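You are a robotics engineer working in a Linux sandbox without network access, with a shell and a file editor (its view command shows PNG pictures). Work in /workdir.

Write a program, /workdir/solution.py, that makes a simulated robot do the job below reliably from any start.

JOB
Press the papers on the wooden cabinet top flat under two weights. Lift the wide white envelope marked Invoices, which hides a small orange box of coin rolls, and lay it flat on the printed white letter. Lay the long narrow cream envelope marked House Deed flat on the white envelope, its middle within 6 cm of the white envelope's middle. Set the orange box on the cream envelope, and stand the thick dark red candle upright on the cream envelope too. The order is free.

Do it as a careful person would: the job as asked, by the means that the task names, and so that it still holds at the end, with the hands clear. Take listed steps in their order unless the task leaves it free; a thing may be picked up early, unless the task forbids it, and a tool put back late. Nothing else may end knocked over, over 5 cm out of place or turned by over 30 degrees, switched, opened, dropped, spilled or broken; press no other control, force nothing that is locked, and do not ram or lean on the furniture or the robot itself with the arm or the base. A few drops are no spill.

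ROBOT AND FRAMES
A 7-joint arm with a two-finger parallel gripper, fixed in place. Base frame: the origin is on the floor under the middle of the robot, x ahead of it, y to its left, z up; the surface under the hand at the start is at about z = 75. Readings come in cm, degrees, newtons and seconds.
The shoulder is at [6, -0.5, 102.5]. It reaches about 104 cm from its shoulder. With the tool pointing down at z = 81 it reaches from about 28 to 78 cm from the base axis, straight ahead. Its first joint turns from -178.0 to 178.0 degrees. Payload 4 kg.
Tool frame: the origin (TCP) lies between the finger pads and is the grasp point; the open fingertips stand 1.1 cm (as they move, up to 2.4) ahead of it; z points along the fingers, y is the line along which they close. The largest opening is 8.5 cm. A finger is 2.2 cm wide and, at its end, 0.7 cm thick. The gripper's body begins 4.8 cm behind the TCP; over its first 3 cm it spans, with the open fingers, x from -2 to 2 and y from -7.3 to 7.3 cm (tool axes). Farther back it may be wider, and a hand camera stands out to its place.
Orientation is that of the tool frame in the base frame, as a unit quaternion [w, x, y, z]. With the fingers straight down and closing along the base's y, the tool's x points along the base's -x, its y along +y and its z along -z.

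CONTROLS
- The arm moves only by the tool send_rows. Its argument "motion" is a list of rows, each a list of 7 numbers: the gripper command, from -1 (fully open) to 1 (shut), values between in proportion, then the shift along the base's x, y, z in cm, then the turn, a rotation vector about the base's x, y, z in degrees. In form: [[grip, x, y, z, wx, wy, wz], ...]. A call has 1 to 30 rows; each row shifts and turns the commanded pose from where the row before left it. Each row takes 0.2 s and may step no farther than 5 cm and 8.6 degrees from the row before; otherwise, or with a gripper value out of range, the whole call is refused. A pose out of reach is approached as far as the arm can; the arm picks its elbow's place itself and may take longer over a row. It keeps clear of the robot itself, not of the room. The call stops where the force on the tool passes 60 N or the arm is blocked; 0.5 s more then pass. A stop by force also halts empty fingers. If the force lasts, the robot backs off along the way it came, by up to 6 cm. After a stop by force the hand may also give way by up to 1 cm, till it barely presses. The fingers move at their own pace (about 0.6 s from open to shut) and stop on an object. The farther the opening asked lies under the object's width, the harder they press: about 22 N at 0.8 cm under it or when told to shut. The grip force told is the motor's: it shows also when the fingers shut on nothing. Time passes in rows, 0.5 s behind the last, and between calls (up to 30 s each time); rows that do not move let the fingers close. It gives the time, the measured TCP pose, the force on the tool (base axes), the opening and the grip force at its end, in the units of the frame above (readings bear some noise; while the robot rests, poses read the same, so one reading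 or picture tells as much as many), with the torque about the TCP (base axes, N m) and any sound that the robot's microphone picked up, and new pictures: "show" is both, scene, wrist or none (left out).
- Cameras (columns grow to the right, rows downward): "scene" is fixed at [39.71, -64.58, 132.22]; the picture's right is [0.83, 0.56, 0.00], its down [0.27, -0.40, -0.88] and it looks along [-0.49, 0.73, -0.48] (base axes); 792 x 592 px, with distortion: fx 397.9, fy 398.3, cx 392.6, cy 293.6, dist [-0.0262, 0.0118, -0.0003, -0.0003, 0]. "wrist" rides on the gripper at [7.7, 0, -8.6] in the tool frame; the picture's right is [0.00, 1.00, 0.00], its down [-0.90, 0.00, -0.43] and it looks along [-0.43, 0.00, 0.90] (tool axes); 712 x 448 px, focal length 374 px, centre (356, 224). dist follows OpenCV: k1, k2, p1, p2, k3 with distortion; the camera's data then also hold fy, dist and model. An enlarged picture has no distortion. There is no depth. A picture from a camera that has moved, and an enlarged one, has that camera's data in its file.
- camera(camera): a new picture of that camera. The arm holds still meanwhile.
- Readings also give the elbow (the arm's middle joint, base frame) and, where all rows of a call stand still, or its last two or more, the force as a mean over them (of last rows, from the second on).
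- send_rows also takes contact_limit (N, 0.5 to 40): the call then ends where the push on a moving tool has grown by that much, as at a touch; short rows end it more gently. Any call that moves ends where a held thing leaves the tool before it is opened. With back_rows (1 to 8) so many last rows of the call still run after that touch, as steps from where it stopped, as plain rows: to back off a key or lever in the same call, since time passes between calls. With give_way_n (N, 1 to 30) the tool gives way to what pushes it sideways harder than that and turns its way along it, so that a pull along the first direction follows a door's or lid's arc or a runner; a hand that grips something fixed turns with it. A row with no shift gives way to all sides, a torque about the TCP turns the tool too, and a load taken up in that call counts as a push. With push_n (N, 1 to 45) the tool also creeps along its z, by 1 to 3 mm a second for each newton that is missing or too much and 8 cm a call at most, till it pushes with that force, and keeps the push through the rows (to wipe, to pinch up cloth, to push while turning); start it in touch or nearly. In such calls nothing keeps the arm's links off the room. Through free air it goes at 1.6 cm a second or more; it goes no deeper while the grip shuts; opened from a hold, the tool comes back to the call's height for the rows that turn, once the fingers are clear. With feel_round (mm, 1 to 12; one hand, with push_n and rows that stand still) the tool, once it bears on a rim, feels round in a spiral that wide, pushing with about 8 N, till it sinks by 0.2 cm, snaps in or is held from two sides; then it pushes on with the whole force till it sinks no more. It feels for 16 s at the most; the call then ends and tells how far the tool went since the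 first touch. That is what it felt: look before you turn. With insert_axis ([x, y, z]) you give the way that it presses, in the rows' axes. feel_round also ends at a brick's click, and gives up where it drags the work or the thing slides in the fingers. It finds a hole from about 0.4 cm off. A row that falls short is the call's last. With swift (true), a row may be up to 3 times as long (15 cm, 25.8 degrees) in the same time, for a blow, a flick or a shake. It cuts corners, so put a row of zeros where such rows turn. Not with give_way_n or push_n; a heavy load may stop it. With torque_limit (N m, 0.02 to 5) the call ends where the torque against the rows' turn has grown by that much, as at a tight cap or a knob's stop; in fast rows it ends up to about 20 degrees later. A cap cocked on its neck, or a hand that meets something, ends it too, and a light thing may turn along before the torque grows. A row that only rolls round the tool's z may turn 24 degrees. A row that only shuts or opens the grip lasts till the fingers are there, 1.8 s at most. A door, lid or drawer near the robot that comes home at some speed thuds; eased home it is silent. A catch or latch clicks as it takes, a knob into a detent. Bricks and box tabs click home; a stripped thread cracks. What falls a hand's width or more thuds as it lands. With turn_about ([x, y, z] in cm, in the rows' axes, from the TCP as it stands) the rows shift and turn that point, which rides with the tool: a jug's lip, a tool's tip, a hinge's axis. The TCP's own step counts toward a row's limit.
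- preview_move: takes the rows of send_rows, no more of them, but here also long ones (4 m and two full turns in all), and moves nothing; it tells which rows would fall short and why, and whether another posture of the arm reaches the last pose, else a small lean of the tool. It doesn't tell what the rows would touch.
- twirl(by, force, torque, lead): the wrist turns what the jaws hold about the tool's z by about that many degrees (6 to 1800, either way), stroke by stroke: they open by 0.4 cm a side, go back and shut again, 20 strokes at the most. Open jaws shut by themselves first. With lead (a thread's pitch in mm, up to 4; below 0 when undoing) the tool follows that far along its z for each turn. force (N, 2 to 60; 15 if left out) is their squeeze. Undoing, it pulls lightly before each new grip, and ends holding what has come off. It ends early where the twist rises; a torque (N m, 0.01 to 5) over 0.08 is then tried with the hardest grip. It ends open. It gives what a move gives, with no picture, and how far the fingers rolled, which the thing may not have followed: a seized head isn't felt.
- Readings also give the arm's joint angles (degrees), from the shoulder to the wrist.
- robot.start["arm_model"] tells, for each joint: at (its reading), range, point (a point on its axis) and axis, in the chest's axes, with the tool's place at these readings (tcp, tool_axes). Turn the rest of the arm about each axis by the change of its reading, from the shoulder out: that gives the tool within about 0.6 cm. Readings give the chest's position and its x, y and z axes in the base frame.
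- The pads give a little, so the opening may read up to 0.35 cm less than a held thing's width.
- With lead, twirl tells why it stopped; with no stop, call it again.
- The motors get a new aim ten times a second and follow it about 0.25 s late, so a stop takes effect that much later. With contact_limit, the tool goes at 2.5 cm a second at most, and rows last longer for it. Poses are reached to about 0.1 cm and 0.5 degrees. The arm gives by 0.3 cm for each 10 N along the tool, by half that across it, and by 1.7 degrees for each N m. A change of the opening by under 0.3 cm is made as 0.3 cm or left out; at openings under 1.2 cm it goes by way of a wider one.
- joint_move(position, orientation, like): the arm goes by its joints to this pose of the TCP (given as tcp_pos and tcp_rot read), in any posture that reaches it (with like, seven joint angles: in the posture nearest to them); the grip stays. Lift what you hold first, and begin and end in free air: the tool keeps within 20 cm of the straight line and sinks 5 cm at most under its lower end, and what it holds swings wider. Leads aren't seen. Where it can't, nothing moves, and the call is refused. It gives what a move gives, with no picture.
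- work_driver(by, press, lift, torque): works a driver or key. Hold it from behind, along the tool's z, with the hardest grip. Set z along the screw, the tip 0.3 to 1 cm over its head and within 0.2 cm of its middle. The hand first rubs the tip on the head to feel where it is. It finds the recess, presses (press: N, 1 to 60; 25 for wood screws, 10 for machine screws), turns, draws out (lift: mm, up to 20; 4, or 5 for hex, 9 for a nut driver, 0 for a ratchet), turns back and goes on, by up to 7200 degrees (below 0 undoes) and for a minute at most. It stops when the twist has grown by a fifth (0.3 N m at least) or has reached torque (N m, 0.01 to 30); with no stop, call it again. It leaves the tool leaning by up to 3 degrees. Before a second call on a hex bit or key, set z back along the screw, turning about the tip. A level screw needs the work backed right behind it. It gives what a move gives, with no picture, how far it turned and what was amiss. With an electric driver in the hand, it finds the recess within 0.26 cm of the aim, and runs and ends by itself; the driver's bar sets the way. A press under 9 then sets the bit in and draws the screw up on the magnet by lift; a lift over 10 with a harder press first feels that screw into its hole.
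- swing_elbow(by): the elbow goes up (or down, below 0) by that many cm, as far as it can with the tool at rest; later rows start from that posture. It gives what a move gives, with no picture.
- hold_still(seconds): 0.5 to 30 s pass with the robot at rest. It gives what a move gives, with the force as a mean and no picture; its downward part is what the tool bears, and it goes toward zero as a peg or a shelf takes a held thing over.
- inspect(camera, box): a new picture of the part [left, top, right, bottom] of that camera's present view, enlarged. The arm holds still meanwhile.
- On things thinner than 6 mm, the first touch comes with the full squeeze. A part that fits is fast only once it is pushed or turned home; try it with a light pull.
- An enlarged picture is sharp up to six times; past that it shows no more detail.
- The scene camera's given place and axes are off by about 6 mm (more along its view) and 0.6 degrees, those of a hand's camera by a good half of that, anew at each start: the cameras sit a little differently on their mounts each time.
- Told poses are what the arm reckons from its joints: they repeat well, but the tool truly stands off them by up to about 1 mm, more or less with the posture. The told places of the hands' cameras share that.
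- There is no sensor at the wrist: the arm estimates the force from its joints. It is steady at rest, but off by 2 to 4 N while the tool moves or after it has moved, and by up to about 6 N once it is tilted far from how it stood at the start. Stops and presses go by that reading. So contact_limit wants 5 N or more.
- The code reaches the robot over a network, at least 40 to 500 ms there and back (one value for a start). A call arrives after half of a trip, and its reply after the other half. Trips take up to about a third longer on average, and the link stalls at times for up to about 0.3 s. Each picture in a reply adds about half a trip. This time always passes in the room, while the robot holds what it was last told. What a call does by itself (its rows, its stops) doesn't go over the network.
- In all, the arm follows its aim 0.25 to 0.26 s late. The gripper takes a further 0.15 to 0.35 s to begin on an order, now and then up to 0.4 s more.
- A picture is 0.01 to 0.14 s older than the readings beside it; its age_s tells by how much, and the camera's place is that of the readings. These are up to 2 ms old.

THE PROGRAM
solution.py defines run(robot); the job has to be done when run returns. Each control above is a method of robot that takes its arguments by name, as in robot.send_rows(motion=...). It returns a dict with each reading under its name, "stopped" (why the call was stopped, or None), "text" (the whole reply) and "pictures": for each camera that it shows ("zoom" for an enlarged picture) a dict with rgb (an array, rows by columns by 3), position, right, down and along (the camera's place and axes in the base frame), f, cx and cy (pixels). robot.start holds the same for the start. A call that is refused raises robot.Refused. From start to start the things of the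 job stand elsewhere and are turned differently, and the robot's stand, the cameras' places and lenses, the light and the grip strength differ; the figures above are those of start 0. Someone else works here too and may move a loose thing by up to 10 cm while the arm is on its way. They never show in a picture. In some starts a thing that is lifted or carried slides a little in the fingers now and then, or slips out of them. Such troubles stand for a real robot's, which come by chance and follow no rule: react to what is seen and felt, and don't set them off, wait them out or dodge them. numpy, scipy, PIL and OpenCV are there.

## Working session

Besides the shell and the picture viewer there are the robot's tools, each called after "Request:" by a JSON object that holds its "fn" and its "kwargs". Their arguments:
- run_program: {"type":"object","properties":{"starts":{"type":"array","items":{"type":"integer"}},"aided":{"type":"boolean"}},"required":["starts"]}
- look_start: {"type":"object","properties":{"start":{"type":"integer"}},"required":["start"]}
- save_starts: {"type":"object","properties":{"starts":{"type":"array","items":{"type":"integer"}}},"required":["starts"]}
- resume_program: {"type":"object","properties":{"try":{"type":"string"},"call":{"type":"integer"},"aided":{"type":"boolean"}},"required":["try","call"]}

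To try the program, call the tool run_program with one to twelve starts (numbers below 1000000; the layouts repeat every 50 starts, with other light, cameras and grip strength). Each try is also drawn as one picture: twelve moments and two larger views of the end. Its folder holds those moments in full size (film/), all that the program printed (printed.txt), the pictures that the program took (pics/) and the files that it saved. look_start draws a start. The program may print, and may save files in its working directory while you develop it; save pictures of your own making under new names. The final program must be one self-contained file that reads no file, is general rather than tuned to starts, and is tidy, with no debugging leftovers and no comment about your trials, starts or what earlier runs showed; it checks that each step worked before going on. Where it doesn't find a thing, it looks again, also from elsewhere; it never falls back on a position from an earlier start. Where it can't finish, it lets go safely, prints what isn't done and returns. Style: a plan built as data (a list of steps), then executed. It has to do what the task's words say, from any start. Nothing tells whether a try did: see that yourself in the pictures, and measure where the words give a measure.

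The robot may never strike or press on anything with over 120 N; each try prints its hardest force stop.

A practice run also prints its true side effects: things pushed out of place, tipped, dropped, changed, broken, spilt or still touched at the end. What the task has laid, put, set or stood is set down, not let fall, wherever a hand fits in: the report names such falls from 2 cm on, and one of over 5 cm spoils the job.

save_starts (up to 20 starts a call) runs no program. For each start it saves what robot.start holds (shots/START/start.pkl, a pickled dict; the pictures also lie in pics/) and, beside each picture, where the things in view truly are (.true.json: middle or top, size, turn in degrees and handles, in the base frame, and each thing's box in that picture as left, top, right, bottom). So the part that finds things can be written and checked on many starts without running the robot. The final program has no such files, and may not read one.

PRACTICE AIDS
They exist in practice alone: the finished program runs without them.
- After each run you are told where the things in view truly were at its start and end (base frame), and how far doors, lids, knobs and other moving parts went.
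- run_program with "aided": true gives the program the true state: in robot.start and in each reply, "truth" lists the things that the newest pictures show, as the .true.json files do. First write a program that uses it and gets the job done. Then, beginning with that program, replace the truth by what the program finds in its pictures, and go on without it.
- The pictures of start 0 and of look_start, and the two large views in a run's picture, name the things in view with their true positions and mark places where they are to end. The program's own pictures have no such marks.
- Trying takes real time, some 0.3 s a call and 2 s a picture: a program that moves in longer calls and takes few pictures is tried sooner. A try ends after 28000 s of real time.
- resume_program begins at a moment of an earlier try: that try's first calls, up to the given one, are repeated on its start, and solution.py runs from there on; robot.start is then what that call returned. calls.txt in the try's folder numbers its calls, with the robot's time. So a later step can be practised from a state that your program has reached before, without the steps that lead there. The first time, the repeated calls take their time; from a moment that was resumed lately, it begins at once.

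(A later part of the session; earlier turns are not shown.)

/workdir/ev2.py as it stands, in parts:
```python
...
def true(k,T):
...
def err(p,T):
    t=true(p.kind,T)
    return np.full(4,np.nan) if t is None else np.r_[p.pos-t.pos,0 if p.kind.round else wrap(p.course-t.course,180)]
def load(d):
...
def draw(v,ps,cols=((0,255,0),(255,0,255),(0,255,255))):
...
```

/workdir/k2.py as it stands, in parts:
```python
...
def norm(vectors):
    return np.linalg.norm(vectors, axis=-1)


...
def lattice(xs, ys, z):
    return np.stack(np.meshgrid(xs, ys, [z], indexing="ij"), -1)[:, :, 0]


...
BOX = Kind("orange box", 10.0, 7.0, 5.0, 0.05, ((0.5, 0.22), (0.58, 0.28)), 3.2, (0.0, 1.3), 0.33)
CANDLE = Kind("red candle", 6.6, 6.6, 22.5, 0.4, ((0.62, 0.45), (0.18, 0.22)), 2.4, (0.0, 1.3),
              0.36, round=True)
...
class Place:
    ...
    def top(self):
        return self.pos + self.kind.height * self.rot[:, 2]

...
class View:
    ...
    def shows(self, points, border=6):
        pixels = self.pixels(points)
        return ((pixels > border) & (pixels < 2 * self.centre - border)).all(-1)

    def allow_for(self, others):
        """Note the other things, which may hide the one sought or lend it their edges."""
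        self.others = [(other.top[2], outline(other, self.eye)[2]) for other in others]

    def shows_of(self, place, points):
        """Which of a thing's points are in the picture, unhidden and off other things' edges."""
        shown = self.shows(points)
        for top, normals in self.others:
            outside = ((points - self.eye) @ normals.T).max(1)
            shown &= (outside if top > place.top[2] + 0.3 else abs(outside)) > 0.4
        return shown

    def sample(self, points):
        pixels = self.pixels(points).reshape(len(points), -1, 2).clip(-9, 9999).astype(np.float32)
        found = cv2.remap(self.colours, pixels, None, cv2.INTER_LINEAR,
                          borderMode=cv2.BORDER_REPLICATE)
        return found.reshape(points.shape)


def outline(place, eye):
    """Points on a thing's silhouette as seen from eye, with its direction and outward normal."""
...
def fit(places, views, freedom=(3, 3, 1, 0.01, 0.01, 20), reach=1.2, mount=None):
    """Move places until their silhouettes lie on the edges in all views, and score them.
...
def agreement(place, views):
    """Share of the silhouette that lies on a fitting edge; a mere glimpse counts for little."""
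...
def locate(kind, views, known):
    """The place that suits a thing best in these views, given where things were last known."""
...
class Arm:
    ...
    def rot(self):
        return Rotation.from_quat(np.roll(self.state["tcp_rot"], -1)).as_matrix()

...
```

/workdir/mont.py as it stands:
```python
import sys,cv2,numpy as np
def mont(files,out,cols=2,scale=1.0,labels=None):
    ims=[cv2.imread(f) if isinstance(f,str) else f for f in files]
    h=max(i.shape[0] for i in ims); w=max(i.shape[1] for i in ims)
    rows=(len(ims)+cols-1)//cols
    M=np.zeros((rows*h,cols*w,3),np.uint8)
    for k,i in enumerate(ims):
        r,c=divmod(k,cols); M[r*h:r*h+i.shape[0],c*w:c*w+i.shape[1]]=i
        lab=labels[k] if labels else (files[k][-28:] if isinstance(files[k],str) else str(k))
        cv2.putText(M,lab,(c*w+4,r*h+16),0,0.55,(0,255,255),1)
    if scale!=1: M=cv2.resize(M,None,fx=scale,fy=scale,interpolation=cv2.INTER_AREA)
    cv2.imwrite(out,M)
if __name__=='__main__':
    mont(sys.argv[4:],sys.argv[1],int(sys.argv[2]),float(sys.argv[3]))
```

View /workdir/v/m.png

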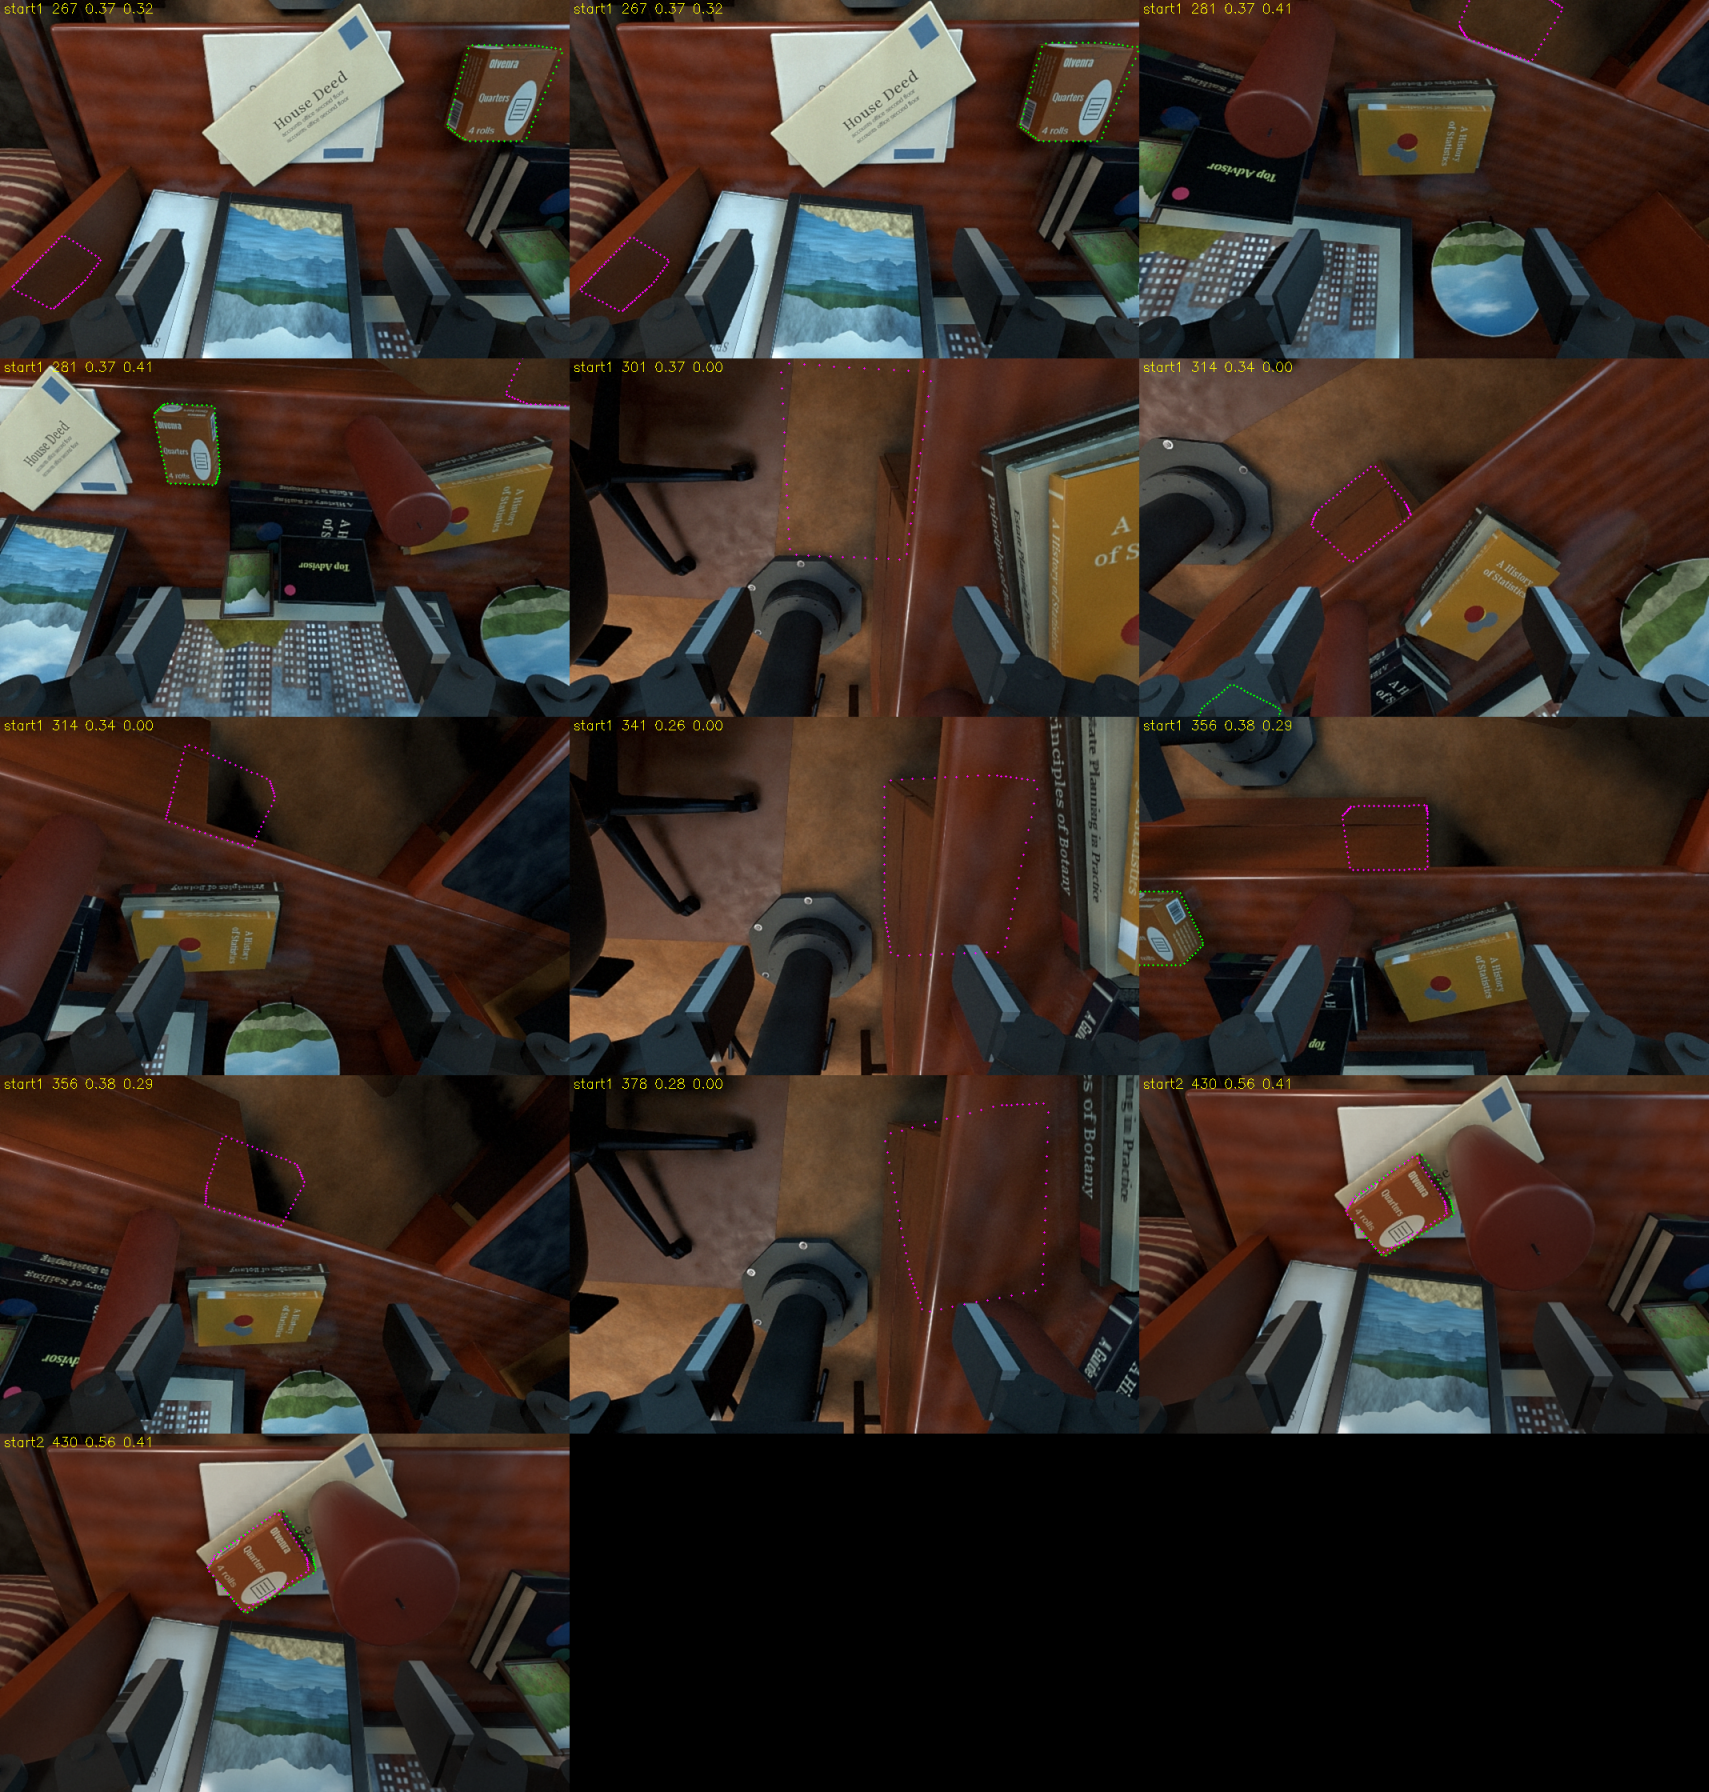

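```bash
cd /workdir && cat > t21.py <<'E'
from ev2 import *
from mont import mont
ims=[];labs=[]
for d in sorted(glob.glob('runs/015_start*')):
    for s in load(d):
        if s['kind'] is not CANDLE: continue
        V=s['mk']();p=locate(CANDLE,V,s['known']);t=true(CANDLE,s['truth'])
        tt=fit([t],V,freedom=(3,3,.03,.01,.01,2),reach=1.2)[0][0]
        e=err(p,s['truth'])
        print(d[9:],round(s['t']),s['tag'][:6],[v.id for v in V],'%.2f'%p.score,e[:3],'true %.2f'%tt.score,err(tt,s['truth'])[:3],[round(float(norm(v.eye-t.top))) for v in V],np.array([agreement(tt,[v]) for v in V]))
        if len(V)==1 and len(ims)<6:
            for v in V[-2:]: ims.append(draw(v,[t,p]));labs.append(f"{d[9:]} {s['t']:.0f} {p.score:.2f} {tt.score:.2f}")
mont(ims,'v/m.png',2,1,labs)
E
time python3 t21.py
```

```text
start0 23 survey [0, 1, 2, 3, 4] 0.71 [ 0.09 -0.15 -0.17] true 0.71 [ 0.06 -0.17 -0.  ] [27, 36, 35, 47, 52] [0.78 0.68 0.   0.   0.  ]
start0 374 coin r [34, 35] 0.66 [ 0.03 -0.12 -0.12] true 0.66 [-0.   -0.15 -0.  ] [29, 31] [0.72 0.61]
start0 395 pillar [38] 0.79 [-0.05  0.   -0.12] true 0.79 [-0.07  0.02 -0.  ] [17] [0.79]
start0 460 pillar [57, 58] 0.53 [ 0.01 -0.13 -0.15] true 0.54 [-0.05 -0.11 -0.  ] [28, 31] [0.5  0.57]
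start0 460 pillar [57, 58] 0.54 [ 0.01 -0.13 -0.16] true 0.53 [-0.04 -0.12 -0.  ] [28, 31] [0.5  0.54]
start1 14 survey [0, 1, 2, 3, 4] 0.56 [ 0.67 -0.01 -0.59] true 0.47 [ 0.65 -0.01 -0.  ] [26, 31, 29, 39, 44] [0.53 0.52 0.14 0.2  0.  ]
start1 477 coin r [56, 57] 0.64 [ 0.07 -0.26 -0.32] true 0.60 [ 0.04 -0.26 -0.  ] [29, 32] [0.59 0.6 ]
start1 499 pillar [59] 0.75 [-0.11 -0.16 -0.37] true 0.71 [-0.13 -0.12 -0.  ] [17] [0.71]
start1 554 pillar [78, 79] 0.57 [-0.07 -0.36 -0.18] true 0.59 [-0.15 -0.34 -0.  ] [28, 31] [0.55 0.62]
start1 554 pillar [78, 79] 0.57 [-0.07 -0.35 -0.18] true 0.58 [-0.15 -0.33 -0.  ] [28, 31] [0.55 0.62]
start2 13 survey [0, 1, 2, 3, 4] 0.61 [-0.54  0.08  0.28] true 0.58 [-0.54  0.09  0.  ] [25, 30, 28, 39, 44] [0.76 0.56 0.15 0.17 0.  ]
start2 342 coin r [37, 38] 0.65 [-0.03  0.09 -0.12] true 0.65 [-0.07  0.1  -0.  ] [28, 32] [0.66 0.65]
start2 363 pillar [40] 0.74 [-0.5   0.43  0.57] true 0.70 [-0.06  0.16 -0.  ] [17] [0.7]
start2 420 pillar [58, 59] 0.62 [-0.13  0.09 -0.22] true 0.61 [-0.19  0.08 -0.  ] [28, 31] [0.6  0.63]
start2 437 pillar [59, 60, 61, 62] 0.63 [-0.16  0.13 -0.15] true 0.63 [-0.18  0.1  -0.  ] [31, 17, 17, 17] [0.63 0.62 0.64 0.64]
start21 41 survey [0, 1, 2, 3, 4] 0.62 [-0.48  0.05  0.15] true 0.61 [-0.48  0.07  0.  ] [25, 30, 29, 39, 44] [0.78 0.58 0.14 0.25 0.  ]
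start21 355 coin r [36, 37] 0.64 [-0.21 -0.02 -0.26] true 0.60 [-0.17 -0.04 -0.  ] [28, 32] [0.62 0.58]
start21 375 pillar [39] 0.73 [-0.93  0.51  0.97] true 0.69 [-0.34  0.17 -0.  ] [17] [0.69]
start21 389 pillar [40, 41] 0.65 [-0.19 -0.03 -0.31] true 0.61 [-0.18 -0.04 -0.  ] [28, 32] [0.61 0.6 ]
start21 409 pillar [43] 0.74 [-0.69  0.35  0.49] true 0.68 [-0.66  0.36  0.  ] [17] [0.68]
start21 459 pillar [63, 64] 0.57 [-0.23 -0.1  -0.26] true 0.56 [-0.28 -0.09 -0.  ] [28, 31] [0.55 0.55]
start21 459 pillar [63, 64] 0.60 [-0.25 -0.07 -0.24] true 0.57 [-0.23 -0.08 -0.  ] [28, 31] [0.54 0.6 ]
start24 22 survey [0, 1, 2, 3, 4] 0.63 [ 0.48 -0.27  0.24] true 0.60 [ 0.5  -0.25  0.  ] [37, 38, 36, 40, 45] [0.59 0.6  0.65 0.62 0.22]
start24 293 coin r [34, 35] 0.62 [0.07 0.23 0.05] true 0.63 [ 0.11  0.21 -0.  ] [28, 32] [0.62 0.64]
start24 298 pillar [36] 0.74 [0.22 0.14 0.07] true 0.73 [0.22 0.12 0.  ] [17] [0.73]
start24 349 pillar [55, 56] 0.61 [ 0.07  0.11 -0.03] true 0.60 [ 0.05  0.11 -0.  ] [28, 31] [0.61 0.6 ]
start24 357 pillar [55, 56, 57] 0.60 [ 0.07  0.1  -0.05] true 0.60 [ 0.05  0.1  -0.  ] [28, 31, 19] [0.62 0.59 0.58]
start28 31 survey [0, 1, 2, 3, 4] 0.51 [ 0.03 -0.14  0.05] true 0.51 [ 0.04 -0.14 -0.  ] [26, 28, 26, 35, 40] [0.52 0.54 0.28 0.28 0.02]
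start28 346 coin r [35, 36] 0.53 [-0.03  0.04 -0.16] true 0.51 [-0.03  0.04 -0.  ] [28, 32] [0.53 0.5 ]
start28 364 pillar [38] 0.75 [-0.08  0.22 -0.12] true 0.75 [-0.1   0.24 -0.  ] [17] [0.75]
start28 414 pillar [56, 57] 0.61 [-0.15  0.09 -0.21] true 0.60 [-0.14  0.08 -0.  ] [28, 31] [0.61 0.6 ]
start28 505 pillar [62, 63, 66, 67] 0.60 [-0.07  0.03 -0.14] true 0.59 [-0.07  0.04 -0.  ] [34, 22, 37, 25] [0.58 0.63 0.59 0.56]
start3 13 survey [0, 1, 2, 3, 4] 0.65 [-1.07 -0.13  0.34] true 0.58 [-1.   -0.14  0.  ] [28, 36, 35, 45, 50] [0.74 0.52 0.   0.09 0.  ]
start3 360 coin r [40, 41] 0.63 [-0.11  0.05 -0.05] true 0.63 [-0.09  0.06 -0.  ] [28, 30] [0.69 0.58]
start3 378 pillar [44] 0.76 [-0.05  0.21 -0.05] true 0.76 [-0.04  0.24 -0.  ] [17] [0.76]
start3 430 pillar [62, 63] 0.57 [-0.01  0.13 -0.11] true 0.56 [-0.05  0.13 -0.  ] [28, 30] [0.54 0.58]
start3 448 pillar [63, 64, 65, 66] 0.59 [ 0.    0.13 -0.1 ] true 0.59 [-0.04  0.12 -0.  ] [30, 17, 17, 17] [0.61 0.59 0.58 0.59]
start6 16 survey [0, 1, 2, 3, 4] 0.61 [-0.41  0.01 -0.24] true 0.58 [-0.45  0.01 -0.  ] [28, 34, 33, 42, 48] [0.72 0.55 0.11 0.22 0.  ]
start6 318 coin r [36, 37] 0.61 [-0.24 -0.05 -0.26] true 0.58 [-0.3  -0.05 -0.  ] [29, 31] [0.67 0.49]
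start6 333 pillar [40] 0.65 [-0.71  0.53  0.51] true 0.61 [-0.74  0.52  0.  ] [17] [0.61]
start6 381 pillar [59, 60] 0.59 [-0.39  0.02 -0.3 ] true 0.57 [-0.47  0.02 -0.  ] [28, 31] [0.57 0.55]
start6 381 pillar [59, 60] 0.61 [-0.37  0.02 -0.32] true 0.57 [-0.39  0.03 -0.  ] [28, 31] [0.56 0.58]
real	1m4.058s
user	1m3.303s
sys	0m0.577s
```

View /workdir/v/m.png

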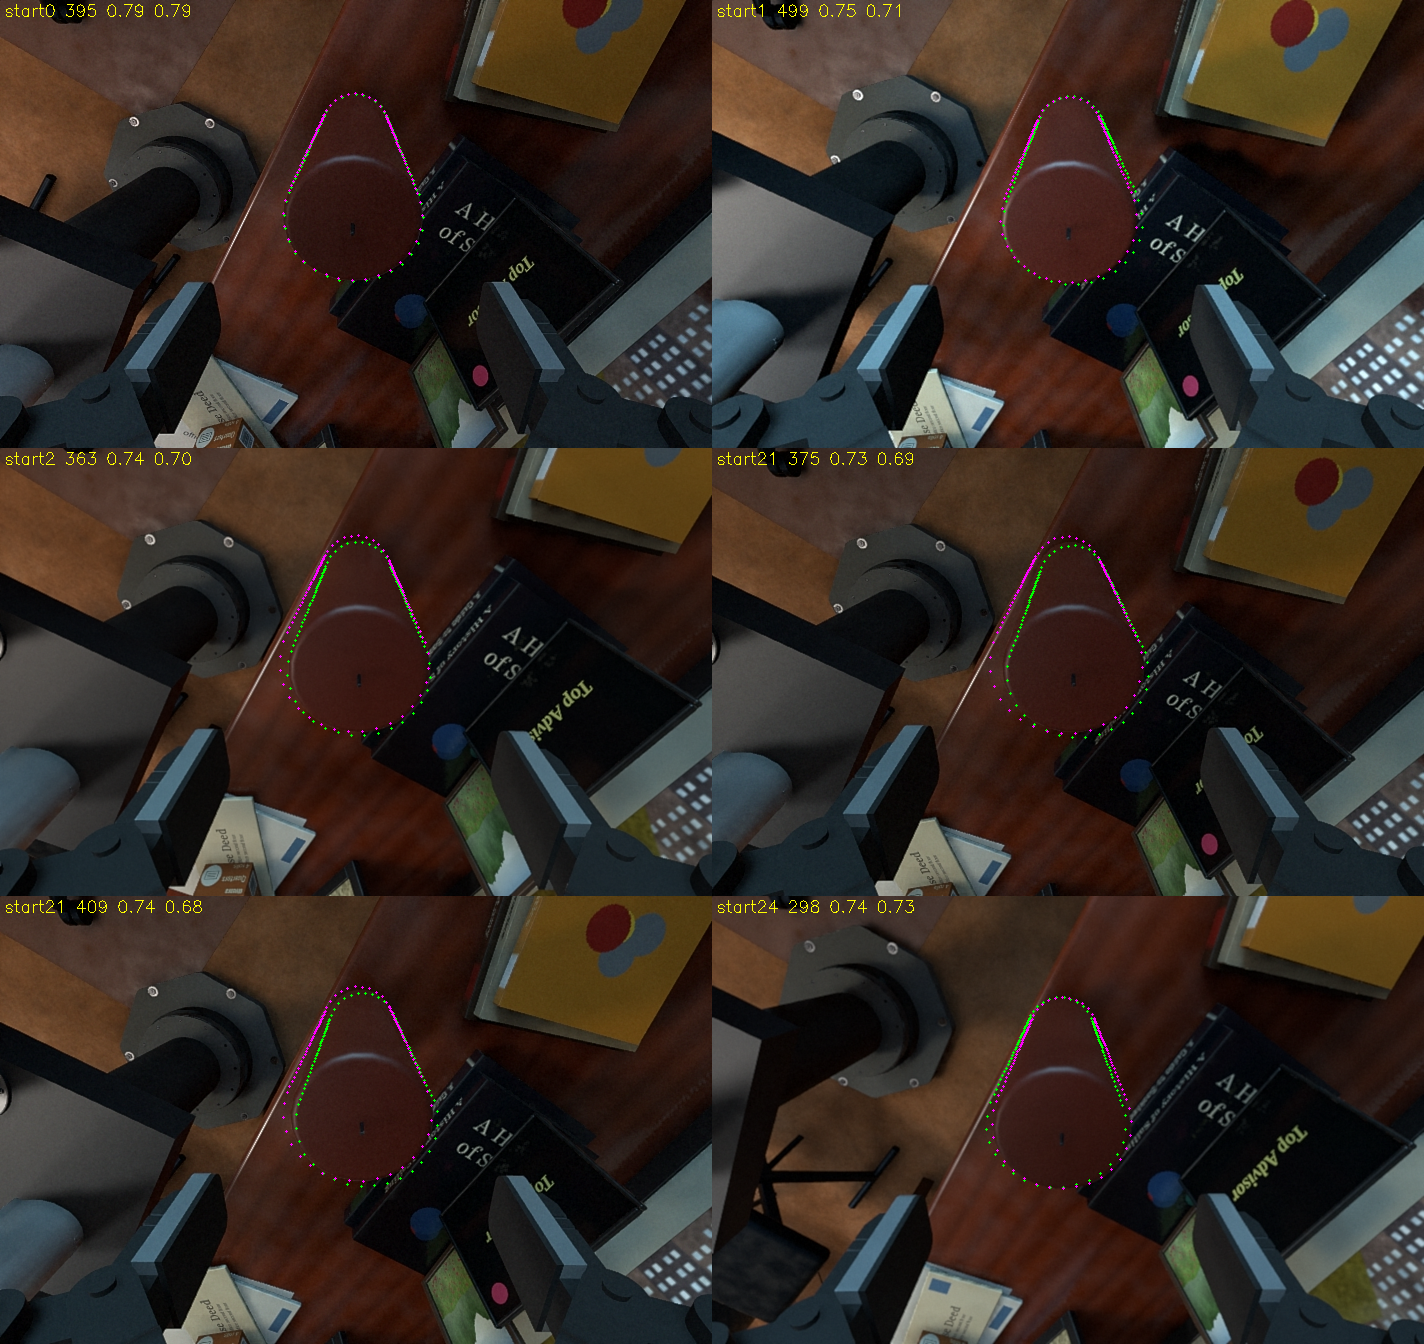

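```bash
cd /workdir && cat > t22.py <<'E'
from ev2 import *
rows=[];face=[]
for d in sorted(glob.glob('runs/015_start*')):
    seen=set();R=[];F=[]
    for s in load(d):
        if s['kind'] is not BOX: continue
        V=s['mk']();t=true(BOX,s['truth'])
        for v in V: v.allow_for([p for p in s['known'].values() if p.kind is not BOX])
        t=fit([t],V,freedom=(.3,.3,.05,.01,.01,2),reach=.5)[0][0]
        for v in V:
            if v.id in seen or not v.shows(t.top[None]).all(): continue
            seen.add(v.id)
            P,D,N=outline(t,v.eye);m=v.shows_of(t,P)
            if m.sum()<10: continue
            c=np.log(v.sample((P-0.3*N)[m]));R.append(np.c_[c[:,0]-c[:,1],c[:,1]-c[:,2],c.mean(1)])
            g=t.top+lattice(np.arange(-4.5,4.6,.25),np.arange(-3,3.1,.25),0).reshape(-1,3)@t.rot.T
            m=v.shows_of(t,g)
            if m.sum()<200: continue
            c=np.log(v.sample(g[m]));med=np.median(c,0);lo=np.percentile(c,30,axis=0)
            F.append([m.mean(),lo[0]-lo[1],lo[1]-lo[2],lo.mean(),*[(c[:,2]-lo[2]>k).mean() for k in(.4,.7,1)],*np.percentile(c[:,2]-lo[2],[80,90,95])])
    R=np.vstack(R);print(d,np.percentile(R,[5,25,50,75,95],axis=0).T.ravel());print(np.array(F))
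E
python3 t22.py
```

```text
runs/015_start0 [0.02 0.37 0.52 0.58 0.74 0.05 0.28 0.49 0.6  0.86 3.44 4.06 4.16 4.37 4.9 ]
[[1.   0.54 0.51 4.1  0.36 0.32 0.25 1.18 1.42 1.44]
 [1.   0.54 0.51 4.19 0.36 0.32 0.24 1.16 1.41 1.43]
 [1.   0.56 0.59 4.19 0.33 0.29 0.25 1.35 1.5  1.53]
 [0.79 0.59 0.56 4.11 0.34 0.3  0.22 1.04 1.42 1.46]
 [0.7  0.59 0.63 4.09 0.4  0.37 0.3  1.25 1.55 1.56]
 [0.6  0.64 0.61 4.06 0.46 0.42 0.35 1.42 1.6  1.61]]
runs/015_start1 [-0.13  0.21  0.39  0.5   0.61 -0.03  0.26  0.46  0.56  0.66  3.53  4.02  4.21  4.48  4.89]
[[1.   0.33 0.37 4.26 0.35 0.31 0.23 1.09 1.34 1.35]
 [1.   0.33 0.36 4.26 0.34 0.31 0.22 1.07 1.34 1.35]
 [1.   0.39 0.56 4.04 0.4  0.37 0.32 1.36 1.62 1.64]
 [0.98 0.41 0.65 4.   0.41 0.38 0.3  1.45 1.67 1.7 ]
 [1.   0.39 0.6  4.14 0.36 0.34 0.3  1.45 1.65 1.66]
 [0.84 0.54 0.56 4.43 0.34 0.3  0.22 1.07 1.42 1.44]
 [0.73 0.55 0.64 4.34 0.36 0.29 0.24 1.17 1.42 1.51]
 [0.71 0.61 0.61 4.26 0.34 0.3  0.23 1.11 1.48 1.55]]
runs/015_start2 [0.04 0.3  0.5  0.59 0.73 0.06 0.28 0.46 0.61 0.79 3.32 4.06 4.27 4.54 4.97]
[[1.   0.51 0.47 4.26 0.38 0.33 0.25 1.13 1.4  1.42]
 [0.98 0.5  0.48 4.27 0.38 0.34 0.25 1.14 1.4  1.42]
 [1.   0.55 0.67 4.15 0.34 0.32 0.28 1.45 1.65 1.67]
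 [0.84 0.58 0.6  4.3  0.33 0.28 0.22 1.06 1.43 1.49]
 [0.69 0.61 0.65 4.29 0.32 0.25 0.22 1.06 1.32 1.51]
 [0.73 0.64 0.64 4.18 0.32 0.28 0.2  0.99 1.38 1.47]
 [0.72 0.65 0.65 4.12 0.3  0.26 0.21 1.03 1.38 1.5 ]
 [0.72 0.65 0.66 4.11 0.31 0.27 0.2  1.   1.39 1.49]]
runs/015_start21 [0.   0.33 0.46 0.54 0.74 0.04 0.32 0.51 0.6  0.78 3.09 3.92 4.02 4.17 4.67]
[[1.   0.43 0.44 3.97 0.37 0.32 0.24 1.15 1.39 1.4 ]
 [1.   0.43 0.44 3.97 0.37 0.33 0.23 1.13 1.39 1.4 ]
 [1.   0.47 0.59 3.93 0.38 0.36 0.28 1.31 1.57 1.6 ]
 [1.   0.47 0.63 3.92 0.36 0.33 0.28 1.4  1.62 1.64]
 [0.83 0.55 0.6  4.12 0.32 0.28 0.22 1.09 1.49 1.5 ]
 [0.71 0.56 0.65 4.14 0.3  0.28 0.23 1.16 1.42 1.56]
 [0.62 0.61 0.63 4.   0.38 0.34 0.24 1.19 1.6  1.67]]
runs/015_start24 [-0.02  0.28  0.48  0.55  0.65  0.03  0.24  0.44  0.56  0.7   3.65  4.07  4.22  4.44  4.9 ]
[[0.99 0.44 0.42 4.12 0.39 0.33 0.24 1.1  1.27 1.32]
 [1.   0.53 0.57 4.16 0.39 0.36 0.29 1.26 1.48 1.5 ]
 [1.   0.53 0.6  4.09 0.36 0.33 0.29 1.33 1.53 1.55]
 [0.74 0.57 0.59 4.28 0.38 0.34 0.27 1.15 1.48 1.5 ]
 [0.52 0.58 0.63 4.28 0.35 0.32 0.2  1.   1.31 1.44]
 [0.68 0.58 0.6  4.08 0.38 0.33 0.27 1.2  1.32 1.38]
 [0.56 0.57 0.61 4.15 0.42 0.33 0.24 1.11 1.3  1.36]
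 [0.61 0.58 0.62 4.22 0.3  0.26 0.2  0.96 1.32 1.41]]
runs/015_start28 [0.11 0.4  0.56 0.65 0.82 0.1  0.35 0.52 0.67 0.81 3.13 3.81 3.95 4.24 4.71]
[[1.   0.55 0.51 3.86 0.36 0.32 0.23 1.17 1.39 1.42]
 [1.   0.55 0.5  3.97 0.36 0.31 0.22 1.1  1.37 1.4 ]
 [1.   0.58 0.71 3.86 0.33 0.31 0.27 1.52 1.65 1.66]
 [0.79 0.66 0.65 4.04 0.3  0.25 0.19 0.97 1.38 1.49]
 [0.65 0.68 0.72 3.97 0.29 0.26 0.21 1.08 1.38 1.56]
 [0.7  0.73 0.71 3.87 0.31 0.26 0.19 0.98 1.31 1.49]
 [0.29 0.72 0.71 3.83 0.35 0.24 0.11 0.83 1.04 1.2 ]
 [0.66 0.74 0.72 3.88 0.29 0.25 0.19 0.95 1.38 1.5 ]]
runs/015_start3 [0.03 0.36 0.51 0.57 0.7  0.04 0.3  0.47 0.58 0.76 3.8  4.26 4.36 4.54 5.07]
[[1.   0.53 0.48 4.47 0.35 0.3  0.22 1.12 1.37 1.38]
 [1.   0.54 0.48 4.47 0.36 0.31 0.22 1.14 1.37 1.38]
 [1.   0.52 0.44 4.43 0.31 0.28 0.23 1.11 1.28 1.29]
 [1.   0.56 0.56 4.32 0.37 0.33 0.22 1.16 1.45 1.48]
 [1.   0.58 0.61 4.34 0.38 0.33 0.27 1.27 1.53 1.54]
 [1.   0.56 0.58 4.36 0.31 0.27 0.26 1.35 1.49 1.51]
 [0.8  0.58 0.57 4.37 0.31 0.27 0.21 1.04 1.43 1.45]
 [0.73 0.6  0.62 4.34 0.35 0.3  0.24 1.13 1.47 1.53]
 [0.66 0.65 0.6  4.25 0.4  0.36 0.28 1.24 1.61 1.64]
 [0.63 0.66 0.63 4.17 0.33 0.29 0.25 1.22 1.63 1.67]
 [0.64 0.65 0.62 4.24 0.34 0.31 0.26 1.23 1.63 1.66]]
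runs/015_start6 [0.03 0.41 0.51 0.58 0.74 0.04 0.31 0.49 0.58 0.8  3.19 4.02 4.22 4.34 4.82]
[[1.   0.48 0.45 4.14 0.38 0.32 0.25 1.15 1.39 1.43]
 [1.   0.47 0.44 4.22 0.37 0.32 0.25 1.15 1.37 1.42]
 [1.   0.52 0.64 4.16 0.36 0.33 0.28 1.44 1.62 1.65]
 [0.8  0.57 0.57 4.26 0.34 0.3  0.24 1.12 1.46 1.47]
 [0.72 0.57 0.63 4.24 0.32 0.3  0.25 1.16 1.43 1.53]
 [0.55 0.63 0.61 4.17 0.44 0.36 0.31 1.39 1.59 1.61]]
```

```bash
cd /workdir && for s in 6 21; do echo == $s; grep -v SINK runs/015_start$s/log.txt | awk '$1>255' | cut -c1-190; done; cat runs/015_start6/printed.txt
```

```text
== 6
 255.5 SEE coin 1 0.65 err [-0.4  -0.08 -0.18 -0.22] at [36.1  22.92 74.82] 180
 262.4 HOLD coin roll box [-0.36  0.13  0.37] 6.89 30.4
 279.8 STOP coin roll box stopped in row 6: the force on the tool changed by as much as was asked; the commanded pose now lies on the ro [41.57 -3.4  79.22]
 299.2 SEE coin 2 0.53 err [-0.35 -0.02 -0.4  -0.02] at [41.55 -3.62 75.9 ] 133
 309.1 SEE deed 2 0.72 err [-0.46  0.02 -0.18 -0.31] at [38.14  0.32 75.52] 133
 318.1 SEE pillar 2 0.61 err [-0.24 -0.05 -0.26  0.  ] at [33.16 47.15 74.74] 177
 328.5 SEE deed 2 0.72 err [-0.46  0.03 -0.18 -0.32] at [38.14  0.33 75.52] 133
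 328.5 DO pillar candle
 333.2 SEE pillar 1 0.65 err [-0.71  0.53  0.51  0.  ] at [32.69 47.73 75.51] 1
 340.9 HOLD pillar candle [-0.89  0.01  8.86] 6.55 30.8
 365.8 STOP pillar candle stopped in row 3: the force on the tool changed by as much as was asked; the commanded pose now lies on the ro [34.49  4.37 96.49]
 366.8 STOP pillar candle stopped in row 2: the force on the tool changed by as much as was asked; the commanded pose now lies on the ro [34.48  4.45 96.49]
 367.8 STOP pillar candle stopped in row 2: the force on the tool changed by as much as was asked; the commanded pose now lies on the ro [34.5   4.39 96.49]
 377.4 MOVED pillar candle coin roll box [41.9, -3.6, 78.8] [42.7, -3.9, 78.8] 43.0 44.0 tcp [ 32.23   2.57 116.33]
 381.4 SEE pillar 2 0.59 err [-0.39  0.02 -0.3   0.  ] at [34.91  3.62 76.1 ] 130
 381.4 SEE deed 2 0.62 err [-0.43 -0.   -0.12  0.22] at [38.87 -0.   75.68] 133
 381.4 SEE invoice 2 0.80 err [-0.44  0.08 -0.16  0.26] at [38.66 -0.62 74.89] 91
 381.4 SEE deed 2 0.62 err [-0.44  0.   -0.07  0.19] at [38.86  0.   75.73] 133
 381.4 SEE invoice 2 0.80 err [-0.44  0.08 -0.15  0.27] at [38.66 -0.62 74.9 ] 91
 381.4 SEE coin 2 0.39 err [-26.22 -20.84  -1.35 -47.64] at [ 16.48 -24.74  74.95] 86
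 381.4 SEE deed 2 0.58 err [-0.44  0.   -0.06  0.19] at [38.86  0.   75.74] 133
 381.4 SEE pillar 2 0.61 err [-0.37  0.02 -0.32  0.  ] at [34.93  3.62 76.08] 134
 381.4 SEE deed 2 0.58 err [-0.45  0.   -0.05  0.19] at [38.85  0.   75.75] 133
 381.4 END {'invoice': ([39.1, -0.7, 75.4], 0), 'letter': ([38.6, 0.2, 75.0], None), 'deed': ([39.3, 0.0, 76.1], 0), 'pillar': ([35.3, 3.6, 87.6], 0), 'coin': ([42.7, -3.9, 78.8], 0)}
== 21
 275.6 SEE deed 2 0.81 err [-0.34 -0.12 -0.09 -0.42] at [32.96 -4.62 75.61] 134
 280.9 SEE invoice 2 0.92 err [-0.41 -0.1  -0.14 -0.21] at [32.99 -5.6  74.89] 92
 280.9 SEE coin 2 0.27 err [-0.92 -0.24  1.24  0.06] at [30.58 17.76 76.24] 0
 286.2 SEE coin 3 0.41 err [-0.38 -0.13 -0.12 -0.07] at [31.12 17.87 74.88] 180
 290.9 SEE deed 2 0.81 err [-0.4  -0.18 -0.04 -0.44] at [32.9  -4.68 75.66] 134
 290.9 DO coin roll box
 295.3 SEE coin 1 0.65 err [-0.34 -0.06 -0.17 -0.11] at [31.16 17.94 74.83] 180
 302.3 HOLD coin roll box [-0.3   0.01  0.4 ] 6.88 40.6
 319.4 STOP coin roll box stopped in row 5: the force on the tool changed by as much as was asked; the commanded pose now lies on the ro [36.35 -8.29 79.24]
 337.0 SEE coin 2 0.61 err [-0.22 -0.07 -0.19  0.59] at [36.28 -8.57 76.11] 134
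 344.9 SEE deed 2 0.72 err [-0.35 -0.08 -0.1  -0.26] at [32.95 -4.58 75.6 ] 134
 355.3 SEE pillar 2 0.64 err [-0.21 -0.02 -0.26  0.  ] at [27.99 44.18 74.74] 164
 365.3 SEE deed 2 0.66 err [-0.4  -0.05 -0.2  -0.39] at [32.9  -4.55 75.5 ] 134
 365.3 DO pillar candle
 374.6 SEE pillar 1 0.73 err [-0.93  0.51  0.97  0.  ] at [27.27 44.71 75.97] 2
 380.8 TROUBLE the red candle is no longer where it was
 388.6 SEE pillar 2 0.65 err [-0.19 -0.03 -0.31  0.  ] at [28.01 44.17 74.69] 160
 399.4 SEE deed 2 0.65 err [-0.38 -0.04 -0.2  -0.36] at [32.92 -4.54 75.5 ] 134
 399.4 DO pillar candle
 408.6 SEE pillar 1 0.74 err [-0.69  0.35  0.49  0.  ] at [27.51 44.55 75.49] 179
 415.7 HOLD pillar candle [-0.63  0.07  8.76] 6.6 40.7
 442.5 STOP pillar candle stopped in row 3: the force on the tool changed by as much as was asked; the commanded pose now lies on the ro [29.2  -0.58 96.31]
 443.5 STOP pillar candle stopped in row 2: the force on the tool changed by as much as was asked; the commanded pose now lies on the ro [29.22 -0.55 96.29]
 444.7 STOP pillar candle stopped in row 2: the force on the tool changed by as much as was asked; the commanded pose now lies on the ro [29.2  -0.57 96.3 ]
 454.2 MOVED pillar candle coin roll box [36.5, -8.5, 78.8] [37.1, -9.0, 78.8] 43.0 43.0 tcp [ 26.88  -2.4  116.32]
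 458.7 SEE pillar 2 0.57 err [-0.23 -0.1  -0.26  0.  ] at [29.47 -1.4  76.04] 135
 458.7 SEE deed 2 0.64 err [-0.31 -0.14 -0.16  0.13] at [33.59 -5.14 75.54] 133
 458.7 SEE invoice 2 0.82 err [-0.32 -0.12 -0.21  0.25] at [33.68 -6.12 74.82] 91
 458.7 SEE deed 2 0.64 err [-0.31 -0.13 -0.17  0.1 ] at [33.59 -5.13 75.53] 133
 458.7 SEE invoice 2 0.83 err [-0.32 -0.13 -0.22  0.24] at [33.68 -6.13 74.8 ] 91
 458.7 SEE coin 2 0.41 err [-25.62 -20.82  -1.39 -47.  ] at [ 11.48 -29.82  74.91] 86
 458.7 SEE deed 2 0.61 err [-0.3  -0.13 -0.18  0.11] at [33.6  -5.13 75.52] 133
 458.7 SEE pillar 2 0.60 err [-0.25 -0.07 -0.24  0.  ] at [29.45 -1.37 76.06] 137
 458.7 SEE deed 2 0.62 err [-0.3  -0.13 -0.19  0.11] at [33.6  -5.13 75.51] 133
 458.7 END {'invoice': ([34.0, -6.0, 75.4], 0), 'letter': ([33.6, -4.8, 75.0], None), 'deed': ([33.9, -5.0, 76.0], 0), 'pillar': ([29.7, -1.3, 87.6], 0), 'coin': ([37.1, -9.0, 78.8], 0)}
Not done: set the orange box on the cream envelope.
```

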